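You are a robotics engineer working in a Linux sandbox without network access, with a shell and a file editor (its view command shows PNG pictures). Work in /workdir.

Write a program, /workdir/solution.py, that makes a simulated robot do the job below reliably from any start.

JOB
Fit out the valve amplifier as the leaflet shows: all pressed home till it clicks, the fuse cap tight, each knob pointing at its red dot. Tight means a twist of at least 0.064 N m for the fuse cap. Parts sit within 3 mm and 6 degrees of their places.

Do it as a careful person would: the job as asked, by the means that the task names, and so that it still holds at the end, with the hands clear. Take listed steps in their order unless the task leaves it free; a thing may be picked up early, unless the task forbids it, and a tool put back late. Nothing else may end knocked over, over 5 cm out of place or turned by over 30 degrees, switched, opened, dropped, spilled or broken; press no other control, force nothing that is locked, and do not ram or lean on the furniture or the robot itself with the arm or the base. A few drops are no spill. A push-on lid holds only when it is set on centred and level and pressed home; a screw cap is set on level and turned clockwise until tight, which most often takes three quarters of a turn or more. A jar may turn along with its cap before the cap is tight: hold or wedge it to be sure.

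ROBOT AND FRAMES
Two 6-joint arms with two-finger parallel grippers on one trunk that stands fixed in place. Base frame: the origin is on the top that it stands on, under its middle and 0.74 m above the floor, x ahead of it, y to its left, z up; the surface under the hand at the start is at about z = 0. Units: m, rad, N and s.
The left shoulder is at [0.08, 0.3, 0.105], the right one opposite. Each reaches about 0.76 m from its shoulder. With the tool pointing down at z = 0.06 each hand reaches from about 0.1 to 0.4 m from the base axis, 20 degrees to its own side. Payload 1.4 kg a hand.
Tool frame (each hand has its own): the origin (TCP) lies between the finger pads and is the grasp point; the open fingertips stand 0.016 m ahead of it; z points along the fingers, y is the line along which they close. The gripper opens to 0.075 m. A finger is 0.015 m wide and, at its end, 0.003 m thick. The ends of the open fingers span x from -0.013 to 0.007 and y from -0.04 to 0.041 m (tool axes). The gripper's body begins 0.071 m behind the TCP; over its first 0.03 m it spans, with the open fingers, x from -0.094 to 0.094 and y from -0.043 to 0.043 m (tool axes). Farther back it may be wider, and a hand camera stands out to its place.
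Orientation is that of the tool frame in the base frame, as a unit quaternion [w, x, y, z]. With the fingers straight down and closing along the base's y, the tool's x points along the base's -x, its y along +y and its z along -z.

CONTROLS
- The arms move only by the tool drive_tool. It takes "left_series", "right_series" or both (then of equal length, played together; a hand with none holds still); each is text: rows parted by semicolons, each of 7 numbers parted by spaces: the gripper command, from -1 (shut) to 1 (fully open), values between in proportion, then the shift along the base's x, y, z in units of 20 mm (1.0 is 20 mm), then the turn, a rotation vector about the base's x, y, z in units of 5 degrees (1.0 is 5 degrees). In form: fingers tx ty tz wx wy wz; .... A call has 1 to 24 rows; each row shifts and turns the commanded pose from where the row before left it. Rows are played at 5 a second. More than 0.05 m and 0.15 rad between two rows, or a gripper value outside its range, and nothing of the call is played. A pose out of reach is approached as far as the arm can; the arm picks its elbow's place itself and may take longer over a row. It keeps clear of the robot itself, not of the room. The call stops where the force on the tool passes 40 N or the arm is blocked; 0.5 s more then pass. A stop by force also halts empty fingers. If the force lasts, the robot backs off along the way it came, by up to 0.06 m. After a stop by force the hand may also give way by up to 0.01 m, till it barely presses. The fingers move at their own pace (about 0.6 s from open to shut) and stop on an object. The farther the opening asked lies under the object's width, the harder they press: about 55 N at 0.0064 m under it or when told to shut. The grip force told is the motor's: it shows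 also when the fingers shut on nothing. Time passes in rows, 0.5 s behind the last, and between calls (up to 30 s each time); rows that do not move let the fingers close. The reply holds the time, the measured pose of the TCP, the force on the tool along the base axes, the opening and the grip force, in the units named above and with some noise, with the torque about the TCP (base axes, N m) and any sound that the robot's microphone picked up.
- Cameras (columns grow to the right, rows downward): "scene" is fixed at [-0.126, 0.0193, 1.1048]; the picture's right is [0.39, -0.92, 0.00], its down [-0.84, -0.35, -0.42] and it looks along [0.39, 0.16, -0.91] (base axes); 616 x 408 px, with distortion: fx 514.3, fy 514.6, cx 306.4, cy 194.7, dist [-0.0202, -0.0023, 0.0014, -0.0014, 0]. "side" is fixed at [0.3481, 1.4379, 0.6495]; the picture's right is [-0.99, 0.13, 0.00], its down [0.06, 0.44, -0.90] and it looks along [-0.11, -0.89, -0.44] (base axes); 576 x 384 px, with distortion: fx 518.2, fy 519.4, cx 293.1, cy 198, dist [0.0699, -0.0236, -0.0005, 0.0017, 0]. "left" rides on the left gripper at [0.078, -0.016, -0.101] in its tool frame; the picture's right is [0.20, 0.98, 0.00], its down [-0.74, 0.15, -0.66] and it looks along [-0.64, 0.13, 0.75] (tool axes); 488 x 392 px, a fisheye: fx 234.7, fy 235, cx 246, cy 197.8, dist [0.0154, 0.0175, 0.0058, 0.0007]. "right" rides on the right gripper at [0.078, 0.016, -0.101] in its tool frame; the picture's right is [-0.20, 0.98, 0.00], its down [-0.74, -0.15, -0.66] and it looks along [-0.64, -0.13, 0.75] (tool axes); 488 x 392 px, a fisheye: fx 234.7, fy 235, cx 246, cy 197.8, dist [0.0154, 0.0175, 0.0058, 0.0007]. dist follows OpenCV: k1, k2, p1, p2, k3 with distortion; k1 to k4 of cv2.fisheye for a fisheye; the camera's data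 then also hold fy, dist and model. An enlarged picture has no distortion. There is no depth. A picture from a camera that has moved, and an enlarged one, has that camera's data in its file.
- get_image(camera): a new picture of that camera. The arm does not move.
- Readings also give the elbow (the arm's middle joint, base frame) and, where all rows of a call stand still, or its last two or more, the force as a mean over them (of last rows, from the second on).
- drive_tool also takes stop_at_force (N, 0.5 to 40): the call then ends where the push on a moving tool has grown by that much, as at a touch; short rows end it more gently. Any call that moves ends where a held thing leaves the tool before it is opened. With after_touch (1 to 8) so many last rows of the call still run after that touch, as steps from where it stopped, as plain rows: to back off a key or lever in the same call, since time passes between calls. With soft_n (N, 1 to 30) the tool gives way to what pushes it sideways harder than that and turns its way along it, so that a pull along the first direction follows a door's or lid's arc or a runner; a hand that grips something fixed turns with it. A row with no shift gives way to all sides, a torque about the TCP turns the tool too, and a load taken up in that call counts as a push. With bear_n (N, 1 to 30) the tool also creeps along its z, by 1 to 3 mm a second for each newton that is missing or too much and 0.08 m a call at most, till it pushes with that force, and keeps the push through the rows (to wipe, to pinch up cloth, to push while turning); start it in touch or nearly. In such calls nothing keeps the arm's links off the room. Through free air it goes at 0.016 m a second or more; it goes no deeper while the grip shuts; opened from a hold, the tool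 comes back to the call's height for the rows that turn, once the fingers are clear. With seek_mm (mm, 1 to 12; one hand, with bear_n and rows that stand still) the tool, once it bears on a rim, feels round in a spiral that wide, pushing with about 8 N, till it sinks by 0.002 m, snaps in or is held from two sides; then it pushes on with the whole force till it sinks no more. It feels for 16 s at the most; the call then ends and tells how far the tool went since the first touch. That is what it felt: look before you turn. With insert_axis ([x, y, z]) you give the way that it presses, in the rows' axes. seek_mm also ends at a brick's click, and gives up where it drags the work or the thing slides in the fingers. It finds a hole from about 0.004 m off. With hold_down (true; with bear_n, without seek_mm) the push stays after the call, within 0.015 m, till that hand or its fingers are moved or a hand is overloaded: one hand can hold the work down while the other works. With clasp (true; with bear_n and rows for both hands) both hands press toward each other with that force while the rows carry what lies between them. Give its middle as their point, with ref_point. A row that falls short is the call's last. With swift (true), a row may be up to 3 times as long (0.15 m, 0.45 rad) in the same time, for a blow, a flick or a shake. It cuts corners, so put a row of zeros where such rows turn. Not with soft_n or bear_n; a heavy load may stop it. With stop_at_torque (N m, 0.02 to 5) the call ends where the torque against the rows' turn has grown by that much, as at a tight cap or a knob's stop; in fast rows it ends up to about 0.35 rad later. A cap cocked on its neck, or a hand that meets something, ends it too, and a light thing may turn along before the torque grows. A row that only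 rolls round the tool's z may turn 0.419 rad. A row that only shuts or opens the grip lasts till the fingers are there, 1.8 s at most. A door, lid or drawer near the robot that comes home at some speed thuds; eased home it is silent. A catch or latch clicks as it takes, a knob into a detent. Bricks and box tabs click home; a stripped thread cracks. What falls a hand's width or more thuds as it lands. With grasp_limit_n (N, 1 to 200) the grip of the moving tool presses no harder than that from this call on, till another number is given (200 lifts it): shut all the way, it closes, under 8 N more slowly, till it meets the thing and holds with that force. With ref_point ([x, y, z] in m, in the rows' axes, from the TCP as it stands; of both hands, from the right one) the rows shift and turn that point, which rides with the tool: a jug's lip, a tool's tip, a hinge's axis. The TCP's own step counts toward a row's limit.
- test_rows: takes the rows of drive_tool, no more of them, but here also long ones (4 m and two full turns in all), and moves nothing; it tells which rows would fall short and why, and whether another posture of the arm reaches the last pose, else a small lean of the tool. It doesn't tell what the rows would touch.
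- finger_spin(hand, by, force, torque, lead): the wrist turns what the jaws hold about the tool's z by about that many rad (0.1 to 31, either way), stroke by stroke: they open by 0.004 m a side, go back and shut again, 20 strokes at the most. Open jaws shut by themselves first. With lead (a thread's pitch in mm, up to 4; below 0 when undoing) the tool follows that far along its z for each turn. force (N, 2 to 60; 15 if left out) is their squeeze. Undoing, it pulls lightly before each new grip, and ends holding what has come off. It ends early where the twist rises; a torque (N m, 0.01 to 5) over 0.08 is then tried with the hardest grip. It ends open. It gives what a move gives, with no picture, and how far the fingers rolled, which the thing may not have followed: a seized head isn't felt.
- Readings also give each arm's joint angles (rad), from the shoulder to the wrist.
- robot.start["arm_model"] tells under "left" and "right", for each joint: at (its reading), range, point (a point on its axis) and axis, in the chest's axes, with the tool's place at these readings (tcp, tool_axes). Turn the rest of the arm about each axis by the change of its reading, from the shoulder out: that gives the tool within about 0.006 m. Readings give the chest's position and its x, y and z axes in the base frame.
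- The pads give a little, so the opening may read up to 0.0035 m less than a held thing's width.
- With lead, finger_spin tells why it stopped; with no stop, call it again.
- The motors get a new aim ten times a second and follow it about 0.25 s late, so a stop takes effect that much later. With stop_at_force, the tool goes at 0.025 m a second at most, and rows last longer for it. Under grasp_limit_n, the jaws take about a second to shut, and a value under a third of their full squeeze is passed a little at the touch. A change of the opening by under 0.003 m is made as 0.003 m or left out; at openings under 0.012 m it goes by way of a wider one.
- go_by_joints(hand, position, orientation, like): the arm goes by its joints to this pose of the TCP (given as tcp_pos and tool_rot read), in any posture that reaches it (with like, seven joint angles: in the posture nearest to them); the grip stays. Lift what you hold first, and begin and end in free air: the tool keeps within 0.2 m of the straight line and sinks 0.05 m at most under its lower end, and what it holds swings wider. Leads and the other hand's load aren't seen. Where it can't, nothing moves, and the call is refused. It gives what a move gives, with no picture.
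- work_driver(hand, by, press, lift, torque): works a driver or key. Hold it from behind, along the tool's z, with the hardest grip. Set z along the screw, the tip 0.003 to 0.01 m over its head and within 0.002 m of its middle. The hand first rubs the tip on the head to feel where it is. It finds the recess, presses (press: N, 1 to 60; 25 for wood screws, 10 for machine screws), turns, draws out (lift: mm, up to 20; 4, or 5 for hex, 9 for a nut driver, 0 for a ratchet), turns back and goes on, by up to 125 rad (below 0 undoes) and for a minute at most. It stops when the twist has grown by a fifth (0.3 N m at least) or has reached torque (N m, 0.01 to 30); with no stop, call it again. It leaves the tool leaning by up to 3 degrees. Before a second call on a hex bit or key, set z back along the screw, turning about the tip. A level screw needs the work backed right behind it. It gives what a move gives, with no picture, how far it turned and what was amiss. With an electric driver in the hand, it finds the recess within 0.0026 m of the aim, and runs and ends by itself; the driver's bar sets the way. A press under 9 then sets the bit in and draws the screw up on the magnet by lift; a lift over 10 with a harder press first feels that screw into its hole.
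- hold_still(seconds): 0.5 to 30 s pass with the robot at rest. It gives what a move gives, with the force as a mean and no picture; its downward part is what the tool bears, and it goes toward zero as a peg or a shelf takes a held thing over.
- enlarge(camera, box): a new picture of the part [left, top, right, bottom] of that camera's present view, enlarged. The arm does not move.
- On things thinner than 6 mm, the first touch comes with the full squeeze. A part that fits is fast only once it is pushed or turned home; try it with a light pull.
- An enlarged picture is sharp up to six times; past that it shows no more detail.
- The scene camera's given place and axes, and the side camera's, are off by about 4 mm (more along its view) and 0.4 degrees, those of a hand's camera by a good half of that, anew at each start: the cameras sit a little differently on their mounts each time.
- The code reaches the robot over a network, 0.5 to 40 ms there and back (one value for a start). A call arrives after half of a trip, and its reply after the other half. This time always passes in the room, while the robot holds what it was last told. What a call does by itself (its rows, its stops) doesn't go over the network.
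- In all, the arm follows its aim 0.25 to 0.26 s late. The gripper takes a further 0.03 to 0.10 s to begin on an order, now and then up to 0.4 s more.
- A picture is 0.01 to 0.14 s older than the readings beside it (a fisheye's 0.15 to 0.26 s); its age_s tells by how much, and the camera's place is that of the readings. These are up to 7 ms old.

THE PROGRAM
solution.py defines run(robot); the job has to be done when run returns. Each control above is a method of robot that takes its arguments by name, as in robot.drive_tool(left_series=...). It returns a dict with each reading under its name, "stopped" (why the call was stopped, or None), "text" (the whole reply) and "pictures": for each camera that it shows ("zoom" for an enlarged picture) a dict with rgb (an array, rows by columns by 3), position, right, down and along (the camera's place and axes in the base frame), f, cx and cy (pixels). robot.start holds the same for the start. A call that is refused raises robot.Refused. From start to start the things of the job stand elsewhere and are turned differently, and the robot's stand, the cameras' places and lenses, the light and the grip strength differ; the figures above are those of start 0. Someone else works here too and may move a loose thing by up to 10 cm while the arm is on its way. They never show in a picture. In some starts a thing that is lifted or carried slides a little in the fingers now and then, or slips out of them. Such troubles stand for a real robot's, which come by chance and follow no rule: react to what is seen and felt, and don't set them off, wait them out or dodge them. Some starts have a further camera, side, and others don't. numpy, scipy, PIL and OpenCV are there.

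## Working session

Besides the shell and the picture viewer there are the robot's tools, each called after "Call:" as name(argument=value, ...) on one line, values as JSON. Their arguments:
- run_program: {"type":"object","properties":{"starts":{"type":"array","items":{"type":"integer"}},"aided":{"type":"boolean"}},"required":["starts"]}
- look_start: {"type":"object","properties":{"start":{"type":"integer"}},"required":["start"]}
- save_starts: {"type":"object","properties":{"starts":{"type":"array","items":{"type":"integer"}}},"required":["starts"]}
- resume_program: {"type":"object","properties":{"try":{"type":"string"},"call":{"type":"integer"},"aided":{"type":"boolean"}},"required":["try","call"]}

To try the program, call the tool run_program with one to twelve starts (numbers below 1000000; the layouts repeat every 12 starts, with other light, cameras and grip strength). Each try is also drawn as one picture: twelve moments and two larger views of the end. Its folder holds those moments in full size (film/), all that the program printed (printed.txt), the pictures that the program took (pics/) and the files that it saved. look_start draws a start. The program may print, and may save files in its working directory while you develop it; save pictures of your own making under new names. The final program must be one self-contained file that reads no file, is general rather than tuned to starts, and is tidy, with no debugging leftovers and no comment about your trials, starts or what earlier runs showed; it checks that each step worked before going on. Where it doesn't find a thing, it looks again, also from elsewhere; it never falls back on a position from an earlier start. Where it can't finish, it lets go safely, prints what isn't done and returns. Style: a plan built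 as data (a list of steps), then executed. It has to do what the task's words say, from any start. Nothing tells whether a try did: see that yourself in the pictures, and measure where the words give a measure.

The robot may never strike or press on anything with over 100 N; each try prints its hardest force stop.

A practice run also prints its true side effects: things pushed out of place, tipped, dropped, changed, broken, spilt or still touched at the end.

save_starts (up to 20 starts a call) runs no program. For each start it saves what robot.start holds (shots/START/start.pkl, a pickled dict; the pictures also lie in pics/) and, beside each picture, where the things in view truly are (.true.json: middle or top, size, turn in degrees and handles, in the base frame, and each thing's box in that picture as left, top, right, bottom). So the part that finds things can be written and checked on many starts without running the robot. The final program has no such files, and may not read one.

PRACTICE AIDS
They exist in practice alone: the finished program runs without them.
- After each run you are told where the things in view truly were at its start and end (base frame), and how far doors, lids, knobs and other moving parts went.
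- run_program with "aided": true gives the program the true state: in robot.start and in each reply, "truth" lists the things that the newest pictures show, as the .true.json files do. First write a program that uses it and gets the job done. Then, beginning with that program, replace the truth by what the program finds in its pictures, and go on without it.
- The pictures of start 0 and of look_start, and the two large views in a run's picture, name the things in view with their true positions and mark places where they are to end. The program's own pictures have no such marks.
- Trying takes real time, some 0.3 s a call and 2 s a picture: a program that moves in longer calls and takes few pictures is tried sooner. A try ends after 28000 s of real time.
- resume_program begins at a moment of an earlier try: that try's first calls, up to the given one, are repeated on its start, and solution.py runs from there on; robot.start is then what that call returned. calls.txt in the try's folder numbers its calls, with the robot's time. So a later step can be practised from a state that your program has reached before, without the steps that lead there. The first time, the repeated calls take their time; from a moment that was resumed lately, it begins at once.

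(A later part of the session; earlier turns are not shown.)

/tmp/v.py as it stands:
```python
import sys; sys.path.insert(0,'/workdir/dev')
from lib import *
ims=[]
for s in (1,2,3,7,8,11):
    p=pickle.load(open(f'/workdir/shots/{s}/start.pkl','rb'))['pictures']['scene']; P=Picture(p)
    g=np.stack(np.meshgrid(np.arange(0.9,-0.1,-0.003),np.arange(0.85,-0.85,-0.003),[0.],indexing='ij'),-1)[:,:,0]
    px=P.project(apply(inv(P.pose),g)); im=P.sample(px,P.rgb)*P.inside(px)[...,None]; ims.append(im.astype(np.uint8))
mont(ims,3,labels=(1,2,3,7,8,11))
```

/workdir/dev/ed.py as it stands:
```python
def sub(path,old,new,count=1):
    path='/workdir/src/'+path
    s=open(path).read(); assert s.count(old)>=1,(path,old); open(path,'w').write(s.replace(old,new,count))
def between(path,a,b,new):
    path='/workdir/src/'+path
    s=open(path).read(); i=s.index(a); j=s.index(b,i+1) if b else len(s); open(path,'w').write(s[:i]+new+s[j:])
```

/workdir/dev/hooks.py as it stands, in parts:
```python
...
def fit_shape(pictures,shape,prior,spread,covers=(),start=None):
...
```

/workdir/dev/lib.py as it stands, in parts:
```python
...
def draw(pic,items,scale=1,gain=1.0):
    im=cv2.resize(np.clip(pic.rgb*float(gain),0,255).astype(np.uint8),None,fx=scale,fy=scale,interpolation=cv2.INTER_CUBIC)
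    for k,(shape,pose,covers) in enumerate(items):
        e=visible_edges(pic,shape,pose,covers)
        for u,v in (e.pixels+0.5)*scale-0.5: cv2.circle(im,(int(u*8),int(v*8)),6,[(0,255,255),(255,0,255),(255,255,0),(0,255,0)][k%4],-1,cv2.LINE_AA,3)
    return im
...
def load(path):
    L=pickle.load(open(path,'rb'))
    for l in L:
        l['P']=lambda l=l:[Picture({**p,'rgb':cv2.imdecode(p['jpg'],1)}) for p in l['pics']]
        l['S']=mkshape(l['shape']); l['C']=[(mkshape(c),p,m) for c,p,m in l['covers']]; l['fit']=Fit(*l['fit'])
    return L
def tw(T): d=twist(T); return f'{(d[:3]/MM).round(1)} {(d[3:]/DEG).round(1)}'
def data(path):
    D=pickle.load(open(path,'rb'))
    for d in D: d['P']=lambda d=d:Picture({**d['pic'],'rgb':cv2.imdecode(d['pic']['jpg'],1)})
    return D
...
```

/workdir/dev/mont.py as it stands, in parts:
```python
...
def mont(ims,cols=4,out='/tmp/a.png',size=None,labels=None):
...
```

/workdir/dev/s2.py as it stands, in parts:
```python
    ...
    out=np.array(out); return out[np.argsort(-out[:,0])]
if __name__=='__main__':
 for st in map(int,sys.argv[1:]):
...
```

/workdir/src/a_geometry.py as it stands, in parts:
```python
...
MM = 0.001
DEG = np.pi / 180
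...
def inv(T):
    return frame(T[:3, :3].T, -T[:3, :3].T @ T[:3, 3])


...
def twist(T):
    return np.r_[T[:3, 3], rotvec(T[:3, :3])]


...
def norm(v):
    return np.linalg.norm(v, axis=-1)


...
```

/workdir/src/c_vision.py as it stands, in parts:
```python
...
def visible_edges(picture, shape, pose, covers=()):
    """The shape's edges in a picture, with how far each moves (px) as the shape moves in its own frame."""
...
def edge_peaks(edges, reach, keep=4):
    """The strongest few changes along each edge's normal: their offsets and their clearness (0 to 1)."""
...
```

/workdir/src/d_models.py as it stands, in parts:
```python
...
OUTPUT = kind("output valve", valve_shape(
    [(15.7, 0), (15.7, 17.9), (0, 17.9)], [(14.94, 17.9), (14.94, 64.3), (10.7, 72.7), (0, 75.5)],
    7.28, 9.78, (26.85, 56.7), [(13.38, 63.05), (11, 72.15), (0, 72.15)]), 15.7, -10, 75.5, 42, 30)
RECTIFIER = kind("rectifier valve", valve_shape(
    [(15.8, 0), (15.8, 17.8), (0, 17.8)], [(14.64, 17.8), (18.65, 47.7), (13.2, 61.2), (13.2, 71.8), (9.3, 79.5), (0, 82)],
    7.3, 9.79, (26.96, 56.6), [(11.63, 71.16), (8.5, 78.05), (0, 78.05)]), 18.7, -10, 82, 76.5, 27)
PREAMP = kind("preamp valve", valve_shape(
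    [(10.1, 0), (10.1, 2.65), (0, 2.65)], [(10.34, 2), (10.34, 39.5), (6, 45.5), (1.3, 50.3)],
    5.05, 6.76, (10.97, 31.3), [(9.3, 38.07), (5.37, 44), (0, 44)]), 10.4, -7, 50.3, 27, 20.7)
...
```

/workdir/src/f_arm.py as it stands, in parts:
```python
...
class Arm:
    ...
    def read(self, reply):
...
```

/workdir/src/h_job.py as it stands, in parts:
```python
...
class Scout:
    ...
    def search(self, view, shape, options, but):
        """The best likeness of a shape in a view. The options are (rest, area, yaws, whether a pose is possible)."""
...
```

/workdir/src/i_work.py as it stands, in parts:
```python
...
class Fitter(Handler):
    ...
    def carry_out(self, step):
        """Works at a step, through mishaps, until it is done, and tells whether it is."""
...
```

View /workdir/runs/024_start58/film.png

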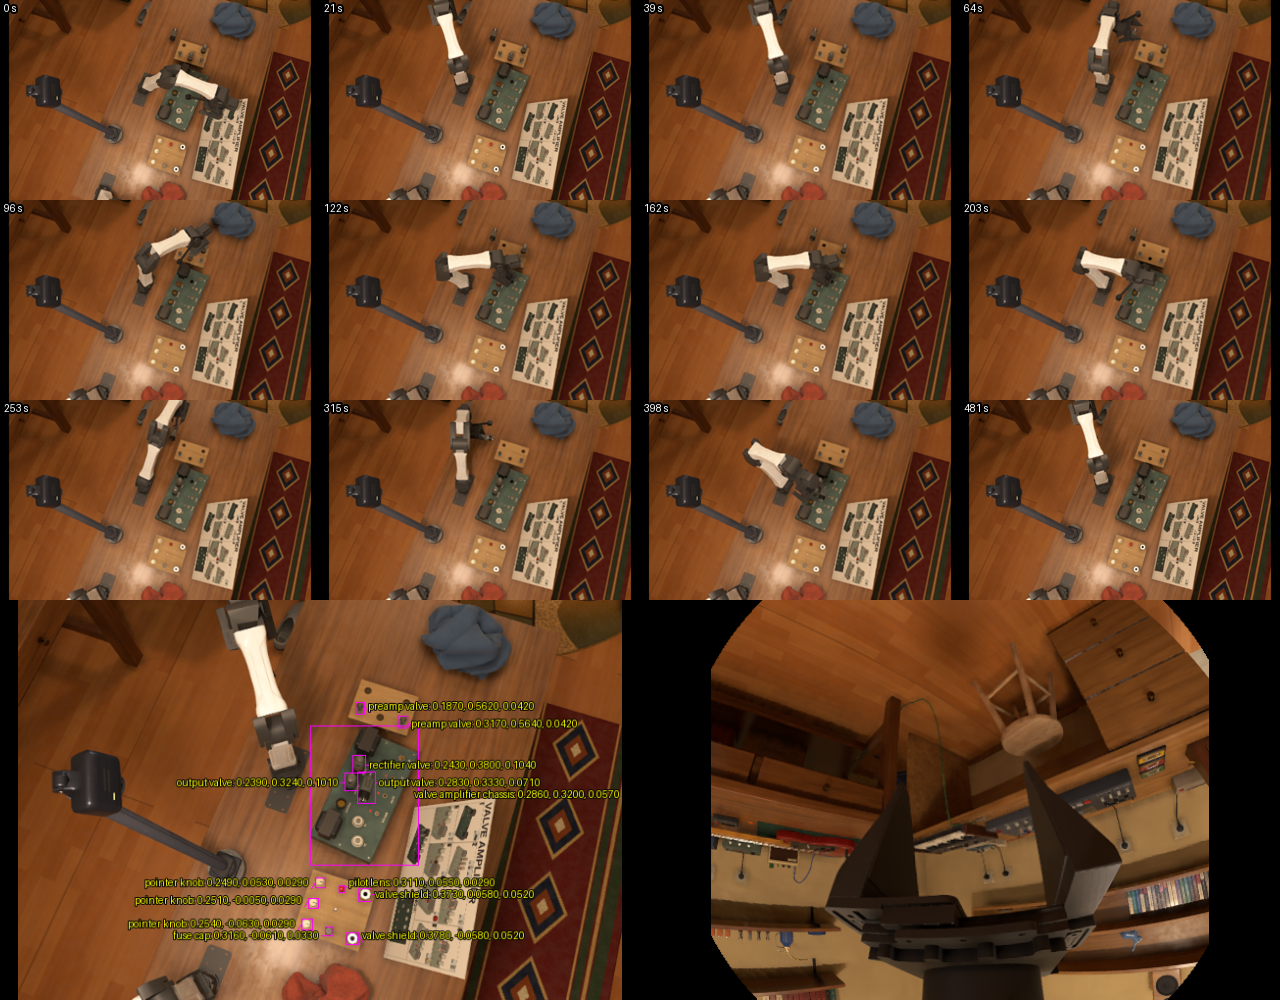

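```bash
cd /workdir && for s in 48 49 50 52 53 54 57; do echo "== $s"; python dev/v.py runs/024_start$s | sed -E 's/ g([0-9.]+) \[[^]]*\] \[[^]]*\]/ g\1/; s/TRUE.* yaw (-?[0-9]+)/y\1/; s/ valve@/@/' | cut -c1-200 | grep -v "^   \.\.\. $" | awk '!seen[$0]++' | grep -v "locate:chassis (0.[345]" | awk '/>>|\.\.\.|~~|tighten|lose|put_down|w0\.[0-3]|s0\.[0-3]|g0\.[0-3]/' ; done
```

```text
== 48
rectifier@28: look_over:board 0.75 0.74 0.63 0.90 0.92 0.80 0.80 0.80 look_over:block 0.12 lose:valve 0.55 0.58 0.47 0.52 hunt:valve (0.25 left) take(l c0.7 l10) fit~~~ snap>16 g0.49  y-75 P0.59 B0.34
middle output@134: take(l c1.7 l10) fit~~ snap>18 g0.48  y-120 B0.41 s0.41 C0.47 w0.35
   >> choose() ->
   ... take(l c9.0 l90 table) lose:valve B0.42 s0.02
   >> left output valve: the output valve is not where it was
   ... back_off look_over:block 0.47 0.43 hunt:valve (0.23 left) take(l c6.8 l60 valve) put_down take(l c1.9 l30) fit snap>20 g0.47  y-141 B0.39 s0.38 w0.37 C0.34
inner preamp@366: take(l c2.7 l30) fit snap>16 g0.39  y-104 B0.48 s0.37 C0.46 w0.35
outer preamp@441: take(l c2.1 l0) lose:valve B0.57 s0.31
   >> outer preamp valve: the preamp valve is not where it was
   ... back_off look_over:block hunt:valve (0.17 left) (0.13 left) (0.15 left) (0.20 left) B0.60 C0.40 s0.30
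   ... take(l c9.1 l90 table) lose:valve B0.77 s0.18
   ... back_off look_over:block hunt:valve (0.15 left) (0.13 left) (0.14 left) (0.12 left) (0.15 left) (0.18 left) (0.15 left) (0.10 left) (0.09 left) (0.15 left) (0.12 left) (0.20 left) B0.49 C0.35 s
   ... take(l c10.3 l90 table) lose:valve B0.70 s0.12
   ... back_off look_over:block hunt:valve (0.12 left) (0.13 left) (0.15 left) (0.18 left) (0.15 left) (0.15 left) (0.21 left) take(l c2.5 l10) fit snap>16 g0.35  y30 B0.48 C0.38 s0.34 w0.34
outer shield@774: take(l c2.6 l30) fit~~ snap>16 g0.57  y45 P0.47 s0.52 C0.45 w0.56
fuse cap@932: take(l c2.9 l10) fit~~~ g0.46  y31 P0.46 s0.39 C0.51 w0.52
tightening the fuse cap@1003: 
   >> wrench() -> [left fuse cap cost 4.5 lean 10 on chassis]
   ... -3 8 28 17 22 18 -20 23 -2 18 10 15 -3 32 195 37 75 88 42 75 62 57 -8 123 67 78 95 142 C0.40
right knob@1660: take(l c4.5 l10) fit~~~ snap>10 g0.54  y1 back_off P0.59 s0.52 C0.50 w0.55
   >> The amplifier is fitted out.
   >> END calls 1758 t 2080.0 cpu 329
== 49
rectifier@28: look_over:board 0.77 0.77 0.60 0.79 0.89 0.82 0.81 0.78 look_over:block 0.09 lose:valve 0.56 0.62 0.58 0.49 hunt:valve (0.32 left) take(l c0.8 l10) fit~~ snap>18 g0.54  y-136 P0.64 B0.37
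   >> left output valve: the hand does not get to the output valve
   ... back_off take(l c11.9 l90 table) put_down take(l c6.5 l65 valve) put_down take(l c1.3 l20) fit~ snap>16 g0.58  y115 B0.55 s0.52 w0.45 C0.68
inner preamp@418: take(l c1.5 l0) fit~~ snap>16 g0.45  y-165 B0.60 s0.39 C0.67 w0.43
outer preamp@493: take(l c6.3 l20 valve) put_down take(l c2.4 l10) fit snap>14 g0.49  y91 B0.66 s0.34 w0.34 C0.63
inner shield@626: take(l c2.2 l20) fit~~ snap>20 g0.80  y-105 P0.69 s0.62 C0.66 w0.75
   >> barred right [1.41 0.33 1.76 1.08 0.05 0.33] 20
   >> barred right [1.23 0.17 2.02 1.19 0.02 1.98] 21
   >> barred right [ 1.29  0.32  1.79  1.24 -0.41 -1.61] 25
   >> barred right [ 1.44  0.33  1.76  1.09 -0.1  -0.41] 8
   >> barred right [ 1.41  0.03  2.17  0.9  -0.09 -0.17] 4
   >> barred right [ 1.33  0.09  2.09  0.97 -0.29 -0.71] 4
   ... take(r c5.2 l0 parts) put_down take(l c4.5 l20) fit~ snap>18 g0.77  y-120 P0.68 s0.62 w0.64 C0.59
fuse cap@932: take(r c2.5 l10) fit~~ g0.52  y-76 P0.67 s0.64 C0.70 w0.64
tightening the fuse cap@1001: 
   >> wrench() -> [left fuse cap cost 2.5 lean 0 on chassis]
   ... 5 22 27 12 -8 8 5 2 40 -5 15 -3 -2 13 97 92 105 115 C0.67
   >> left knob: the hand does not get to the knob
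   ... back_off take(r c3.8 l0) fit~~ snap>16 g0.63  y1 P0.72 s0.58 C0.68 w0.49
   >> The amplifier is fitted out.
   >> END calls 1658 t 1840.3 cpu 169
== 50
inner preamp@263: take(l c2.2 l10) lose:valve B0.55 s0.30
   >> inner preamp valve: the preamp valve is not where it was
   ... back_off look_over:block 0.56 hunt:valve (0.19 left) take(l c2.4 l30) fit~ snap>14 g0.48  y-32 B0.56 s0.43 C0.62 w0.40
outer preamp@354: take(l c5.0 l20) lose:valve B0.73 s0.32
   >> outer preamp valve: the preamp valve is not where it was
   ... back_off look_over:block hunt:valve (0.18 left) take(l c6.2 l20) lose:valve B0.62 s0.32
   ... back_off look_over:block hunt:valve (0.18 left) take(l c6.5 l20) lose:valve B0.63 s0.32
   ... back_off 
   >> !410 drive_tool ['left hand out of reach, approached as far as the arm can: row 3 (row 3: joint 4 at its end (1 is at the shoulder); short by 0.005 m and 0.0 rad)']
   ... look_over:block hunt:valve (0.18 left) take(l c7.6 l10) fit~ snap>14 g0.34  y150 B0.63 s0.33 C0.61 w0.38
   >> choose() ->
   ... take(r c2.7 l0 parts) put_down take(l c2.2 l30) fit~ snap>18 g0.67  y-59 P0.57 s0.56 w0.48 C0.52
fuse@705: take(r c4.0 l0) fit~~ g0.40  y135 P0.61 s0.49 C0.62 w0.49
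fuse cap@785: take(r c2.0 l0) fit~~~ g0.54  y96 P0.57 s0.46 C0.60 w0.39
tightening the fuse cap@857: 
   >> wrench() -> [right fuse cap cost 3.6 lean 0 on chassis]
   ... 0 15 17 18 7 5 8 32 3 18 8 7 2 23 190 62 148 C0.59
   >> barred right [-0.03 -0.48  2.51  1.09 -0.09  0.67] 6
   >> barred right [ 0.02  0.13  2.26  1.25 -0.18  0.17] 23
   >> barred right [ 0.43  0.13  2.26  1.25  0.   -0.16] 18
   >> barred right [ 0.53 -0.08  2.37  1.17  0.02 -0.32] 18
   >> barred right [-0.25  0.06  2.34  1.22 -0.29  0.4 ] 21
   >> barred right [ 0.77 -0.2   2.46  1.15  0.1  -0.6 ] 2
   >> barred right [ 0.16  0.15  2.24  1.26 -0.12  0.06] 19
   >> barred right [ 0.65 -0.14  2.41  1.16  0.06 -0.46] 10
   ... take(r c23.8 l20 parts) put_down take(r c4.1 l10) fit~~ snap>12 g0.57  y-1 back_off P0.73 s0.52 w0.49 C0.67
   >> The amplifier is fitted out.
   >> END calls 1586 t 1777.9 cpu 204
== 52
rectifier@28: look_over:board 0.80 0.82 0.72 0.87 0.93 0.83 0.80 0.83 look_over:block 0.14 lose:valve 0.58 0.62 0.48 0.55 hunt:valve (0.26 left) take(l c0.7 l10) fit snap>22 g0.55  y-75 P0.62 B0.38 s0
left output@191: take(l c6.0 l65 valve) put_down~ take(l c1.9 l30) fit~ snap>18 g0.56  y158 B0.51 s0.50 w0.45 C0.57
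inner preamp@321: take(l c2.8 l30) fit~ snap>14 g0.46  y-135 B0.55 s0.46 C0.60 w0.39
outer preamp@396: take(l c2.0 l10) fit snap>14 g0.43  y30 B0.70 s0.39 C0.65 w0.42
outer shield@530: take(l c2.6 l20) fit~~ snap>16 g0.66  y30 P0.68 s0.59 C0.56 w0.69
fuse cap@696: take(l c2.5 l0) fit~~~~~~ g0.53  y-4 P0.66 s0.54 C0.61 w0.60
tightening the fuse cap@780: 
   >> wrench() -> [left fuse cap cost 4.3 lean 10 on chassis]
   ... -2 27 10 22 18 -10 -3 8 -5 5 20 12 7 3 133 -43 -22 5 97 142 C0.65
middle knob@1233: take(l c4.0 l0) lose:knob P0.65 s0.01
   >> middle knob: the knob is not where it was
   ... back_off look_over:board 0.84 hunt:knob (0.28 left) take(l c4.2 l0) fit~ snap>14 g0.59  y0 P0.66 s0.57 C0.68 w0.60
   >> !1426 drive_tool ['left hand out of reach, approached as far as the arm can: row 14 (row 14: joint 4 at its end (1 is at the shoulder); short by 0.004 m and 0.0 rad)']
   >> The amplifier is fitted out.
   >> END calls 1428 t 1536.7 cpu 133
== 53
rectifier@31: look_over:board 0.72 0.66 0.45 0.84 0.95 0.78 0.73 0.77 look_over:block 0.10 lose:valve 0.74 0.72 0.50 0.65 hunt:valve (0.25 left) take(l c0.7 l10) fit~~ snap>20 g0.59  y-62 P0.54 B0.45 
left output@203: take(l c7.2 l60 valve) lose:valve B0.57 s0.10
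   >> left output valve: the output valve is not where it was
   ... back_off look_over:block 0.52 0.65 hunt:valve (0.28 left) take(l c7.4 l70 valve) put_down take(l c1.7 l20) fit snap>18 g0.58  y44 B0.56 s0.56 w0.45 C0.73
outer preamp@423: take(l c2.1 l0) fit~ snap>16 g0.47  y44 B0.79 s0.39 C0.68 w0.44
   >> inner shield: the hand does not get to the valve shield
   ... back_off take(l c4.1 l20) fit~~~ snap>16 g0.63  y-15 P0.68 s0.57 C0.69 w0.68
outer shield@596: take(l c2.8 l20) fit~~~ snap>20 g0.76  y135 P0.75 s0.66 C0.72 w0.75
fuse cap@758: take(l c2.6 l0) fit~~~ g0.66  y-1 P0.70 s0.64 C0.66 w0.61
tightening the fuse cap@828: 
   >> wrench() -> [left fuse cap cost 4.5 lean 10 on chassis]
   ... 5 30 30 3 10 27 5 7 10 -5 23 0 -8 7 217 73 162 C0.68
middle knob@1262: take(l c4.4 l0) fit~~ snap>16 g0.61  y1 P0.65 s0.63 C0.70 w0.64
   >> The amplifier is fitted out.
   >> END calls 1440 t 1537.3 cpu 152
== 54
rectifier@28: look_over:board 0.74 0.70 0.65 0.82 0.93 0.82 0.79 0.82 look_over:block 0.09 lose:valve 0.74 0.68 0.50 0.63 hunt:valve (0.27 left) take(l c0.7 l10) fit snap>20 g0.58  y-76 P0.57 B0.45 s0
middle output@122: take(l c1.7 l30) fit~~ snap>18 g0.58  y-120 B0.55 s0.52 C0.63 w0.45
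left output@201: take(l c7.9 l70 valve) put_down take(l c1.9 l30) fit~ snap>18 g0.60  y160 B0.55 s0.55 w0.47 C0.62
inner shield@463: take(l c5.7 l10) fit~~ snap>16 g0.63  y90 P0.66 s0.53 C0.70 w0.62
fuse cap@735: take(l c2.4 l0) fit~~ g0.58  y-30 P0.70 s0.56 C0.68 w0.58
tightening the fuse cap@803: 
   >> wrench() -> [left fuse cap cost 2.3 lean 0 on chassis]
   ... -2 3 17 33 30 -3 -5 7 8 12 18 -13 2 30 55 127 90 78 58 65 135 C0.69
right knob@1363: take(l c4.3 l0) lose:knob P0.82 s0.01
   >> right knob: the knob is not where it was
   ... back_off look_over:board hunt:knob (0.39 left) take(r c4.9 l30) fit~ snap>16 g0.61  y-3 back_off P0.63 s0.50 C0.45 w0.54
   >> The amplifier is fitted out.
   >> END calls 1480 t 1607.0 cpu 149
== 57
rectifier@28: look_over:board 0.75 0.83 0.66 0.88 0.92 0.76 0.78 0.83 look_over:block 0.07 lose:valve 0.64 0.72 0.66 0.63 hunt:valve (0.28 left) take(r c0.8 l20) fit~~ snap>16 g0.54  y-60 P0.57 B0.40 
left output@201: take(l c8.1 l55 valve) put_down take(r c1.4 l20) take(l c1.7 l30) fit B0.54 s0.52 w0.49 C0.13
   >> left output valve: the chassis is not where it was
   ... back_off look_over:chassis fit C0.12
   ... back_off look_over:chassis put_down~ take(r c1.5 l20) fit snap>20 g0.53  y-112 C0.69 B0.50 w0.48 s0.52
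inner preamp@434: take(r c2.3 l30) fit snap>16 g0.49  y-75 B0.56 s0.47 C0.62 w0.39
outer preamp@507: take(r c2.1 l10) fit snap>16 g0.41  y61 B0.76 s0.45 C0.69 w0.39
inner shield@573: take(r c3.3 l20) fit~~ snap>16 g0.57  y-15 P0.64 s0.60 C0.62 w0.62
outer shield@658: take(r c1.9 l10) fit~~ snap>18 g0.75  y105 P0.71 s0.64 C0.65 w0.70
fuse cap@823: take(r c2.5 l10) lose:cap P0.68 s0.01
   >> fuse cap: the fuse cap is not where it was
   ... back_off look_over:board 0.94 0.83 0.79 0.76 hunt:cap (0.41 right) take(r c3.0 l30) fit~ g0.59  y-18 P0.59 s0.54 C0.67 w0.61
tightening the fuse cap@909: 
   >> wrench() -> [right fuse cap cost 5.4 lean 10 on chassis]
   ... 15 12 -10 22 12 12 12 12 -3 13 7 12 15 25 33 0 68 80 38 58 133 C0.64
   >> The amplifier is fitted out.
   >> END calls 1554 t 1709.5 cpu 140
```

```bash
cd /workdir/dev && cat > cap1.py <<'E'
import pickle,re,sys
for s in sys.argv[1:]:
    d=f'/workdir/runs/{s}'; L=pickle.load(open(d+'/log.pkl','rb')); T=open(d+'/printed.txt').read()
    T=T[T.index('carry_out(tightening'):]; T=T[:T.index('carry_out(pilot')] if 'carry_out(pilot' in T else T
    out=''; last=None
    for l in T.split('\n'):
        m=re.search(r'fit#(\d+)',l)
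        if m:
            c=[t for t in L[int(m[1])]['truth'] if 'cap' in t['name']]
            if c:
                y=c[0]['yaw']
                out+=f" |{'' if last is None else round((last-y+20)%360-20)}°z{c[0]['foot_top_z'][0]*1000:.0f}"; last=y
            else: out+=' |?'
        if 'mean_torque' in l: out+=' %.0f'%(1000*float(l.split('-> ')[1]))
    print(s,out[-330:])
E
python cap1.py 024_start48 024_start49 024_start50 024_start52 024_start53 024_start54 024_start57; python - <<'E'
import pickle
L=pickle.load(open('/workdir/runs/024_start48/log.pkl','rb'))
print([t for t in L[-1]['truth'] if 'cap' in t['name'] or 'knob' in t['name']][:2])
E
```

```text
024_start48  |°z74 |0°z74 |0°z74 -3 |0°z74 8 |74°z74 28 |75°z74 17 |74°z73 22 |75°z73 18 |76°z73 -20 |75°z73 23 |75°z72 -2 |74°z72 18 |75°z72 10 |75°z71 15 |75°z71 -3 |72°z71 32 |75°z70 195 |36°z70 37 75 88 42 75 62 57 -8 |-1°z70 123 |1°z70 67 78 95 142
024_start49  |°z74 |0°z74 |0°z74 5 |0°z74 22 |76°z74 27 |75°z74 12 |75°z73 -8 |76°z73 8 |74°z73 5 |74°z73 2 |74°z72 40 |76°z72 -5 |75°z72 15 |75°z71 -3 |77°z71 -2 |75°z71 13 |75°z70 97 |27°z70 92 105 115
024_start50  |°z74 |0°z74 |0°z74 0 |0°z74 15 |72°z74 17 |75°z74 18 |76°z74 7 |74°z73 5 |75°z73 8 |76°z73 32 |73°z72 3 |73°z72 18 |77°z72 8 |73°z71 7 |72°z71 2 |76°z71 23 |76°z70 190 |43°z70 62 148
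024_start52  |°z74 |0°z74 |0°z74 -2 |0°z74 27 |77°z74 10 |73°z74 22 |76°z73 18 |76°z73 -10 |70°z73 -3 |75°z73 8 |74°z72 -5 |78°z72 5 |74°z72 20 |76°z71 12 |76°z71 7 |74°z71 3 |75°z70 133 |28°z70 -43 -22 5 97 142
024_start53  |°z74 |0°z74 |0°z74 5 |0°z74 30 |75°z74 30 |74°z74 3 |76°z73 10 |75°z73 27 |74°z73 5 |76°z73 7 |75°z72 10 |75°z72 -5 |74°z72 23 |74°z71 0 |74°z71 -8 |75°z71 7 |75°z70 217 |32°z70 73 162
024_start54  |°z75 |0°z75 |0°z75 -2 |0°z75 3 |74°z74 17 |76°z74 33 |77°z74 30 |76°z73 -3 |74°z73 -5 |75°z73 7 |74°z72 8 |74°z72 12 |75°z72 18 |75°z72 -13 |72°z71 2 |75°z71 30 |75°z71 55 |76°z70 127 |17°z70 90 78 58 65 135
024_start57  |°z74 |0°z74 |0°z74 15 |0°z74 12 |75°z74 -10 |73°z74 22 |75°z73 12 |75°z73 12 |75°z73 12 |75°z73 12 |74°z72 -3 |76°z72 13 |75°z72 7 |75°z71 12 |76°z71 15 |74°z71 25 |77°z70 33 |32°z70 0 |0°z70 68 |0°z70 80 |0°z70 38 58 133
[{'name': 'pointer knob', 'centre': [0.243, 0.261, 0.068], 'size': [0.024, 0.024, 0.018], 'yaw': -84.0, 'tilt': 0, 'foot_top_z': [0.059, 0.077]}, {'name': 'pointer knob', 'centre': [0.236, 0.316, 0.068], 'size': [0.024, 0.024, 0.018], 'yaw': -82.0, 'tilt': 0, 'foot_top_z': [0.059, 0.077]}]
```

```bash
cd /workdir/dev && cat mont.py | head -20; cat > pv.py <<'E'
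from lib import *
def show(items,out,cols=4,size=400):
    ims=[]
    for run,i,k in items:
        L=load(f'/workdir/runs/{run}/log.pkl'); l=L[i]; P=l['P']()[k]
        raw=np.clip(P.rgb*1.3,0,255).astype(np.uint8)
        e=visible_edges(P,l['S'],l['fit'].pose,l['C']); w,c=edge_peaks(e,4); z=np.sqrt(max(P.data['f']/235,1))
        good=(c*np.exp(-0.5*(w/z/0.5)**2)).max(1)
        im=raw.copy()
        for (u,v),g in zip(e.pixels,good): cv2.circle(im,(int(u*8),int(v*8)),10,(0,255,0) if g>0.4 else (255,0,0),-1,cv2.LINE_AA,3)
        ims+=[cv2.resize(raw,(size,size)),cv2.resize(im,(size,size))]
    while len(ims)%cols: ims.append(ims[0]*0)
    cv2.imwrite(out,np.vstack([np.hstack(ims[i:i+cols]) for i in range(0,len(ims),cols)])[...,::-1])
if __name__=='__main__':
    show([(a.split(':')[0],int(a.split(':')[1]),int(a.split(':')[2])) for a in sys.argv[1:]],'/tmp/pv.png')
E
grep -n "preamp" ../runs/024_start48/printed.txt | grep "fit#" | sed -n '1,8p' | cut -c1-90; python pv.py 024_start55:178:0 024_start59:195:0
```

```text
import numpy as np, cv2
def mont(ims,cols=4,out='/tmp/a.png',size=None,labels=None):
    if size: ims=[cv2.resize(i,size,interpolation=cv2.INTER_AREA) for i in ims]
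    h=max(i.shape[0] for i in ims); w=max(i.shape[1] for i in ims); rows=(len(ims)+cols-1)//cols
    W=np.zeros((rows*h,cols*w,3),np.uint8)
    for k,i in enumerate(ims):
        if i.ndim==2: i=np.dstack([i]*3)
        y,x=k//cols*h,k%cols*w
        W[y:y+i.shape[0],x:x+i.shape[1]]=np.clip(i,0,255)
        if labels is not None: cv2.putText(W,str(labels[k]),(x+3,y+14),0,0.5,(0,255,255),1,cv2.LINE_AA)
    cv2.imwrite(out,W[:,:,::-1])
47:       fit#17 gauge preamp valve @49 share 0.47 n 262 step [-0.1 -0.1 -0.2] [-0.2  0.4 
49:       fit#18 gauge preamp valve @50 share 0.52 n 264 step [-0.3 -0.1 -0. ] [0.  0.2 0.
182:       fit#70 gauge preamp valve @230 share 0.47 n 259 step [-0.1  0.2 -0.1] [-0.   0.
184:       fit#71 gauge preamp valve @231 share 0.43 n 265 step [-0.2 -0.2  1.2] [ 0. -0. 
268:       fit#107 sight preamp valve 3 @373 share 0.41 n 536 step [-0.1  0.   0. ] [-0.  
271:       fit#109 sight preamp valve 3 @379 share 0.39 n 546 step [ 0.2 -0.   0.4] [-0.1 
273:       fit#111 sight preamp valve 3 @386 share 0.37 n 550 step [ 0.1 -0.   0.4] [-0.1 
275:       fit#113 sight preamp valve 3 @393 share 0.39 n 570 step [ 0.3 -0.1  0.6] [-0.3 
```

View /tmp/pv.png

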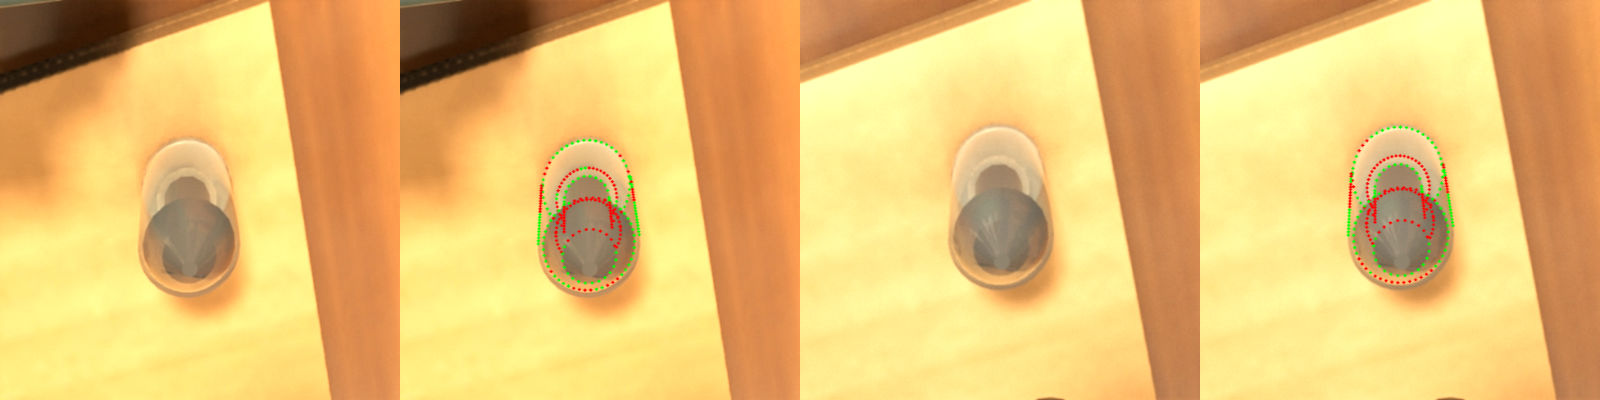

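```bash
cd /workdir/dev && cat ../src/b_shape.py; grep -h "watch preamp" ../runs/024_start53/printed.txt | sed -n '1p;5p;9p;13p' | cut -c1-60;  grep -h "sight preamp" ../runs/024_start53/printed.txt | cut -c1-60 | head -4
```

```text
# ---------------------------------------------------------------- shapes

class Shape:
    """A rigid thing: the edges that it shows and the solids that hide others. Built in mm."""

    def __init__(self):
        self.creases = np.zeros((0, 4, 3))
        self.convex = np.zeros(0, bool)
        self.walls = np.zeros((0, 6))
        self.tubes = np.zeros((0, 6))
        self.hulls = []

    def crease(self, points, tangents, face_a, face_b, convex=True):
        new = np.stack(np.broadcast_arrays(points * MM, tangents, face_a, face_b), 1)
        self.creases = np.concatenate([self.creases, new])
        self.convex = np.r_[self.convex, np.full(len(new), convex)]
        return self

    def ring(self, x, y, r, z, face_a=(0, 1), face_b=(0, 1), convex=True):
        """A level circle between two faces, whose normals are given as (outward, upward)."""
        count = 24 if r < 6.1 else 48
        a = (np.arange(count) + 0.5) * 2 * np.pi / count
        out = np.c_[np.cos(a), np.sin(a), 0 * a]
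        return self.crease(out * r + (x, y, z), np.cross(UP, out), out * face_a[0] + UP * face_a[1],
                           out * face_b[0] + UP * face_b[1], convex)

    def line(self, a, b, face_a=UP, face_b=UP, convex=True, step=4.0):
        a, b = np.array(a, float), np.array(b, float)
        count = max(2, round(norm(b - a) / step))
        along = (np.arange(count)[:, None] + 0.5) / count
        return self.crease(a + (b - a) * along, unit(b - a), np.array(face_a), np.array(face_b), convex)

    def lathe(self, x, y, profile, smooth=(), solid=True):
        """A turned body. The profile (r, z) runs up the outside, over the top and down any bore."""
        profile = np.array(profile, float)
        steps = unit(np.diff(profile, axis=0))
        faces = np.c_[steps[:, 1], -steps[:, 0]]
        for k, (r, z) in enumerate(profile):
            if r > 0 and k not in smooth:
                a, b = faces[max(k - 1, 0)], faces[min(k, len(faces) - 1)]
                self.ring(x, y, r, z, a, b, a[0] * b[1] - a[1] * b[0] >= 0)
        bores = [(min(p[1], q[1]), p[0]) for p, q in zip(profile, profile[1:]) if q[1] < p[1]]
        bore = max([r for _, r in bores], default=-1)
        for p, q, face in zip(profile, profile[1:], faces):
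            if q[1] > p[1]:
                count = max(1, round(norm(q - p) / 1.7))
                at = p + (q - p) * (np.arange(count)[:, None] + 0.5) / count
                new = np.c_[np.tile((x, y), (count, 1)) * MM, at * MM, np.tile(face, (count, 1))]
                self.walls = np.r_[self.walls, new]
                if solid:
                    self.tubes = np.r_[self.tubes, np.array([[x, y, p[1], q[1], bore, min(p[0], q[0])]]) * MM]
        return self

    def hull(self, corners):
        self.hulls.append(np.unique(ConvexHull(np.array(corners) * MM).equations.round(9), axis=0))
        return self

    def box(self, x0, x1, y0, y1, z0, z1):
        return self.hull(list(itertools.product((x0, x1), (y0, y1), (z0, z1))))

    def post(self, x, y, r, z0, z1):
        self.tubes = np.r_[self.tubes, np.array([[x, y, z0, z1, -1, r]]) * MM]
        return self

    def prism(self, outline, z0, z1, step=4.0, foot=True, solid=True):
        """An upright body over a convex outline that runs anticlockwise."""
        outline = np.array(outline, float)
        sides = np.cross(unit(np.c_[np.roll(outline, -1, 0) - outline, np.zeros(len(outline))]), UP)
        for k, (a, b) in enumerate(zip(outline, np.roll(outline, -1, 0))):
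            self.line((*a, z1), (*b, z1), UP, sides[k], step=step)
            if foot:
                self.line((*a, z0), (*b, z0), sides[k], sides[k], step=step)
                self.line((*a, z0), (*a, z1), sides[k - 1], sides[k], step=step)
        return self.hull([(*p, z) for p in outline for z in (z0, z1)]) if solid else self

    def add(self, other, pose):
        """Takes in another shape that stands upright at pose."""
        creases = other.creases @ pose[:3, :3].T
        creases[:, 0] += pose[:3, 3]
        walls, tubes = other.walls.copy(), other.tubes.copy()
        for rows, levels in ((walls, slice(3, 4)), (tubes, slice(2, 4))):
            rows[:, :2] = rows[:, :2] @ pose[:2, :2].T + pose[:2, 3]
            rows[:, levels] += pose[2, 3]
        self.creases, self.convex = np.concatenate([self.creases, creases]), np.r_[self.convex, other.convex]
        self.walls, self.tubes = np.r_[self.walls, walls], np.r_[self.tubes, tubes]
        self.hulls += [planes @ inv(pose) for planes in other.hulls]
        return self

    def gaps(self, points):
        """About how far each point lies outside each of the solids."""
        x, y, z0, z1, _, r = self.tubes.T[:, :, None]
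        beside = np.hypot(points[:, 0] - x, points[:, 1] - y) - r
        beyond = np.maximum(z0 - points[:, 2], points[:, 2] - z1)
        gaps = [(planes[:, :3] @ points.T + planes[:, 3:]).max(0) for planes in self.hulls]
        return np.array([*gaps, *np.maximum(beside, beyond)])

    def edges(self, eye):
        """Edge points and tangents as seen from eye, and which of them face it."""
        points, tangents, face_a, face_b = self.creases.transpose(1, 0, 2)
        ray = unit(eye - points)
        a, b = (ray * face_a).sum(1) > 0.03, (ray * face_b).sum(1) > 0.03
        found = [(points, tangents, np.where(self.convex, a | b, a & b))]
        x, y, r, z, out, up = self.walls.T
        cosine = (r - up * (eye[2] - z) / out) / np.hypot(eye[0] - x, eye[1] - y)
        for side in (-1, 1):
            angle = np.arctan2(eye[1] - y, eye[0] - x) + side * np.arccos(np.clip(cosine, -1, 1))
            c, s = np.cos(angle), np.sin(angle)
            points = np.c_[x + r * c, y + r * s, z]
            found.append((points, unit(np.cross(np.c_[out * c, out * s, up], points - eye)), abs(cosine) < 0.97))
        return [np.concatenate(column) for column in zip(*found)]

    def hides(self, points, eye, margin=-0.15 * MM):
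        """Which points this shape, grown by margin, hides from eye."""
        ray = eye - points
        hidden = np.zeros(len(points), bool)
        if len(self.tubes):
            x, y, z0, z1, inner, outer = self.tubes.T[:, :, None]
            rise = np.where(abs(ray[:, 2]) < 1e-9, 1e-9, ray[:, 2])
            ta, tb = (z0 - margin - points[:, 2]) / rise, (z1 + margin - points[:, 2]) / rise
            first, last = np.maximum(np.minimum(ta, tb), 0), np.minimum(np.maximum(ta, tb), 1)
            dx, dy = points[:, 0] - x, points[:, 1] - y
            nearest = -(dx * ray[:, 0] + dy * ray[:, 1]) / (ray[:, 0] ** 2 + ray[:, 1] ** 2 + 1e-12)
            near, start, end = (np.hypot(dx + t * ray[:, 0], dy + t * ray[:, 1])
                                for t in (np.clip(nearest, first, last), first, last))
            hidden |= ((last > first) & (near < outer + margin) & (np.maximum(start, end) > inner - margin)).any(0)
        for planes in self.hulls:
            gap = points @ planes[:, :3].T + planes[:, 3] - margin
            rate = ray @ planes[:, :3].T
            t = -gap / np.where(abs(rate) < 1e-12, 1e-12, rate)
            enter = np.where(rate <= -1e-12, t, 0).max(1).clip(0)
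            hidden |= np.where(rate > -1e-12, t, 1).min(1).clip(None, 1) > enter
        return hidden


def rectangle(x0, x1, y0, y1):
    return [(x0, y0), (x1, y0), (x1, y1), (x0, y1)]


def polygon(x, y, r, corners, start):
    return [(x + r * np.cos(a), y + r * np.sin(a)) for a in start + np.arange(corners) * 2 * np.pi / corners]


       fit#112 watch preamp valve @384 share 0.49 n 510 step
       fit#118 watch preamp valve @395 share 0.45 n 508 step
       fit#134 watch preamp valve @459 share 0.44 n 484 step
       fit#104 sight preamp valve 3 @358 share 0.50 n 528 st
       fit#106 sight preamp valve 3 @363 share 0.50 n 546 st
       fit#108 sight preamp valve 3 @370 share 0.51 n 546 st
       fit#110 sight preamp valve 3 @374 share 0.48 n 562 st
```

```bash
cd /workdir/dev && python - <<'E'
from ed import *
sub('b_shape.py','''                if solid:
                    self.tubes = np.r_[self.tubes, np.array([[x, y, p[1], q[1], bore, min(p[0], q[0])]]) * MM]
''','''                slices = np.linspace(p, q, int(abs(q[0] - p[0]) / 1.3) + 2) if solid else []
                for a, b in zip(slices, slices[1:]):
                    self.tubes = np.r_[self.tubes, np.array([[x, y, a[1], b[1], bore, min(a[0], b[0])]]) * MM]
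''')
E
python pv.py 024_start53:112:0 024_start53:104:0 024_start53:110:0 024_start53:134:0
```

```text
(no output)
```

View /tmp/pv.png

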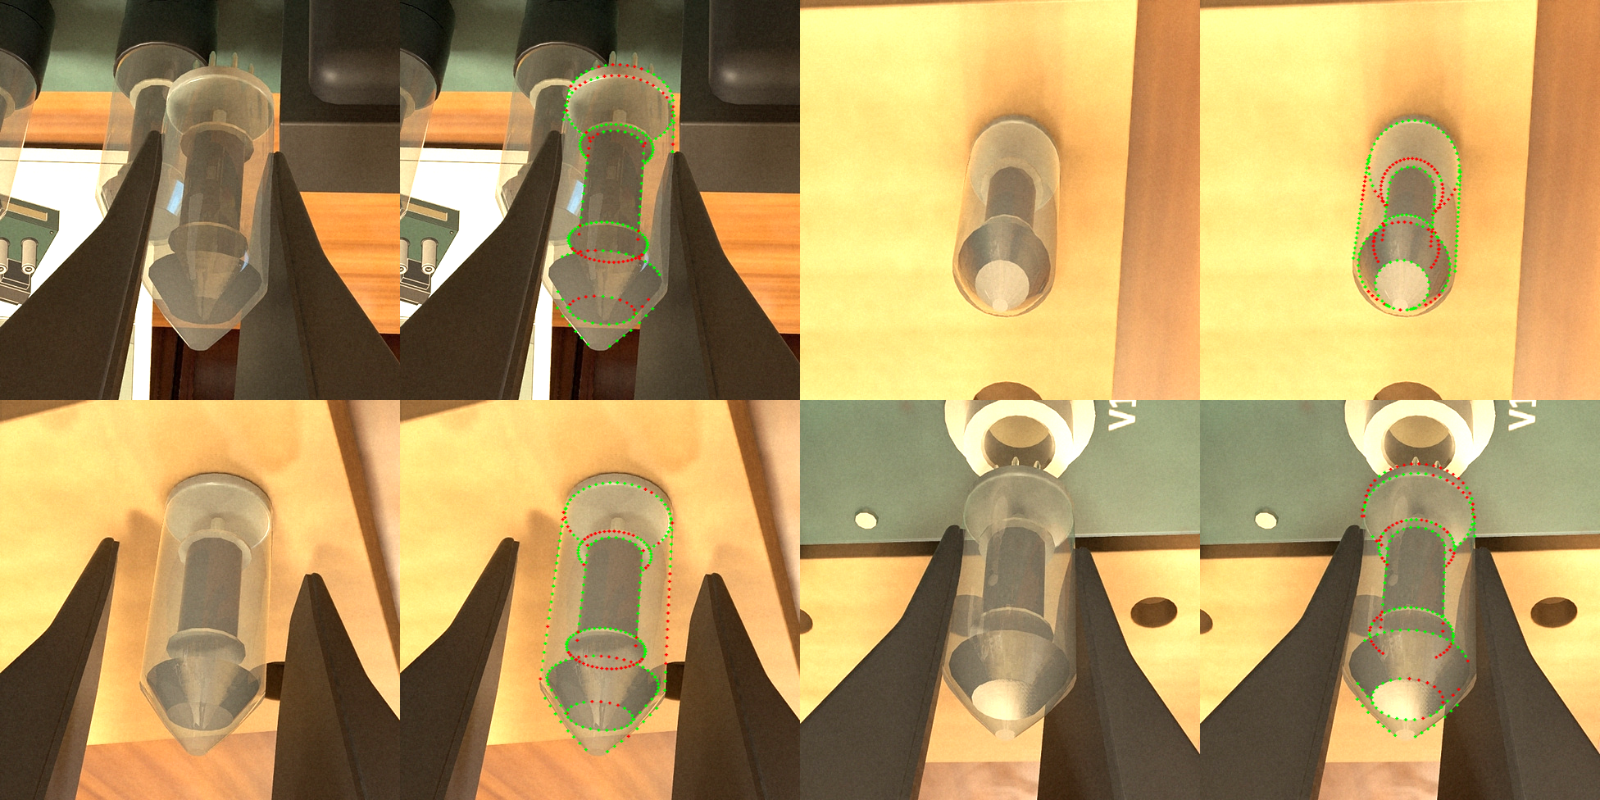

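```bash
cd /workdir/dev && cat > rf.py <<'E'
from lib import *
import collections
R=collections.defaultdict(list)
for s in sys.argv[1:]:
    for i,l in enumerate(load(f'/workdir/runs/024_start{s}/log.pkl')):
        for K in (PREAMP,OUTPUT,RECTIFIER):
            if len(l['S'].walls)==len(K.shape.walls) and len(l['S'].creases)==len(K.shape.creases) and np.allclose(l['S'].walls,K.shape.walls,atol=1e-5) and (K is PREAMP or i%3==0):
                f=fit_shape(l['P'](),K.shape,l['prior'],l['spread'],l['C'])
                R[K.name,l['who']].append((l['fit'].share,f.share,norm(twist(inv(l['fit'].pose)@f.pose)[:3])/MM,int(s),i))
for k,v in R.items():
    v=np.array(v); v=v[np.argsort(v[:,1])]
    print(k,len(v),'mean',v[:,:3].mean(0).round(2),'low',' '.join(f'{a:.2f}>{b:.2f}' for a,b,c,s,i in v[:12]))
E
(python rf.py 48 50 55 > /tmp/a1 & python rf.py 59 56 49 > /tmp/a2; wait); cat /tmp/a1 /tmp/a2
```

```text
('output valve', 'gauge') 5 mean [0.52 0.54 0.03] low 0.47>0.48 0.52>0.52 0.49>0.53 0.54>0.58 0.55>0.60
('preamp valve', 'gauge') 14 mean [0.46 0.52 0.08] low 0.35>0.36 0.34>0.38 0.37>0.38 0.39>0.40 0.48>0.48 0.43>0.51 0.50>0.53 0.47>0.55 0.52>0.56 0.54>0.57 0.56>0.59 0.47>0.64
('rectifier valve', 'sight') 3 mean [0.49 0.49 0.01] low 0.46>0.46 0.50>0.50 0.52>0.52
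('rectifier valve', 'watch') 7 mean [0.49 0.5  0.02] low 0.46>0.46 0.46>0.46 0.48>0.48 0.51>0.51 0.51>0.51 0.52>0.52 0.52>0.53
('rectifier valve', 'gauge') 2 mean [0.49 0.49 0.03] low 0.49>0.49 0.49>0.49
('output valve', 'sight') 11 mean [0.48 0.48 0.02] low 0.38>0.38 0.45>0.45 0.47>0.46 0.46>0.46 0.47>0.47 0.48>0.49 0.49>0.49 0.50>0.51 0.50>0.51 0.51>0.52 0.54>0.55
('output valve', 'watch') 12 mean [0.45 0.44 0.03] low 0.38>0.39 0.41>0.41 0.43>0.42 0.44>0.43 0.44>0.44 0.44>0.44 0.45>0.45 0.45>0.45 0.47>0.47 0.47>0.48 0.49>0.48 0.48>0.48
('preamp valve', 'sight') 56 mean [0.37 0.41 0.26] low 0.12>0.11 0.18>0.19 0.25>0.31 0.30>0.31 0.30>0.35 0.34>0.35 0.31>0.35 0.30>0.36 0.31>0.36 0.29>0.36 0.34>0.36 0.35>0.37
('preamp valve', 'watch') 30 mean [0.4  0.4  0.05] low 0.34>0.34 0.34>0.34 0.34>0.35 0.34>0.35 0.35>0.35 0.35>0.35 0.37>0.36 0.37>0.37 0.40>0.40 0.38>0.40 0.40>0.40 0.38>0.40
('output valve', 'gauge') 4 mean [0.41 0.43 0.13] low 0.06>0.07 0.49>0.49 0.53>0.56 0.56>0.59
('preamp valve', 'gauge') 12 mean [0.45 0.52 0.15] low 0.34>0.35 0.32>0.36 0.41>0.42 0.45>0.47 0.46>0.48 0.47>0.50 0.49>0.50 0.50>0.53 0.58>0.62 0.44>0.62 0.49>0.66 0.49>0.67
('output valve', 'sight') 16 mean [0.51 0.51 0.02] low 0.38>0.37 0.43>0.43 0.44>0.44 0.45>0.45 0.46>0.47 0.47>0.47 0.49>0.49 0.50>0.50 0.52>0.52 0.52>0.52 0.54>0.55 0.56>0.56
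('rectifier valve', 'sight') 3 mean [0.54 0.53 0.01] low 0.46>0.45 0.56>0.57 0.58>0.58
('output valve', 'watch') 23 mean [0.43 0.42 0.06] low 0.30>0.30 0.31>0.31 0.34>0.34 0.34>0.34 0.35>0.35 0.34>0.35 0.35>0.36 0.39>0.38 0.38>0.39 0.39>0.39 0.41>0.40 0.41>0.41
('preamp valve', 'sight') 46 mean [0.39 0.42 0.48] low 0.35>0.27 0.37>0.27 0.28>0.31 0.28>0.32 0.26>0.32 0.27>0.34 0.26>0.34 0.27>0.34 0.28>0.34 0.28>0.35 0.33>0.36 0.36>0.36
('preamp valve', 'watch') 42 mean [0.41 0.43 0.05] low 0.34>0.34 0.34>0.34 0.37>0.37 0.37>0.37 0.37>0.37 0.37>0.37 0.39>0.39 0.39>0.39 0.39>0.39 0.38>0.39 0.36>0.39 0.36>0.39
('rectifier valve', 'watch') 4 mean [0.58 0.58 0.04] low 0.55>0.55 0.58>0.58 0.57>0.58 0.60>0.61
('rectifier valve', 'gauge') 1 mean [0.54 0.53 0.03] low 0.54>0.53
```

```bash
cd /workdir/dev && grep -n "sight chassis.*share 0.1" ../runs/024_start57/printed.txt | cut -c1-140; cat > s7.py <<'E'
from lib import *
L=load('/workdir/runs/024_start57/log.pkl'); ims=[]
for i,l in enumerate(L):
    if l['who']=='sight' and l['fit'].share<0.15 and l['fit'].count>200 and len(l['S'].hulls)>4:
        P=l['P'](); print(i,np.sqrt(np.diag(l['spread']))/np.r_[[MM]*3,[DEG]*3])
        for k in (1,4,9,20):
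            f=fit_shape(P,l['S'],l['prior'],l['spread']*k,l['C']); print(k,round(f.share,2),f.count,tw(inv(l['prior'])@f.pose))
        ims+=[draw(P[0],[(l['S'],l['prior'],l['C'])],1.4,1.2)]
mont(ims,2,'/tmp/a.png')
E
python s7.py
```

```text
211:       fit#89 sight chassis @310 share 0.13 n 1250 step [-1.9 -7.2  2.7] [-0.6 -0.4 -1.1]
219:       fit#91 sight chassis @325 share 0.12 n 1276 step [ 5.2 -7.   4.6] [-1.  -1.6 -1. ]
89 [2.4156 2.9434 2.4631 0.5356 0.5514 0.6187]
1 0.13 1249 [-3.  -7.3  3.9] [-1.   0.4 -1. ]
4 0.16 1217 [-5.1 -8.1  8. ] [-0.7 -0.5 -1.7]
9 0.17 1187 [ -1.6 -14.    4.1] [ 1.3 -1.6 -1.7]
20 0.62 1299 [18.9  2.2 26.8] [ 0.6 -3.6 -0.2]
91 [2.331  2.7822 2.4716 0.5376 0.5533 0.609 ]
1 0.12 1277 [ 5.4 -6.9  4.5] [-0.8 -1.6 -1. ]
4 0.18 1181 [  1.9 -13.1  10.2] [ 1.7 -2.4 -1.7]
9 0.17 1178 [  1.7 -13.5   9.5] [ 1.6 -2.8 -1.8]
20 0.4 1266 [24.4 -0.7 27.7] [ 1.  -7.2  2. ]
```

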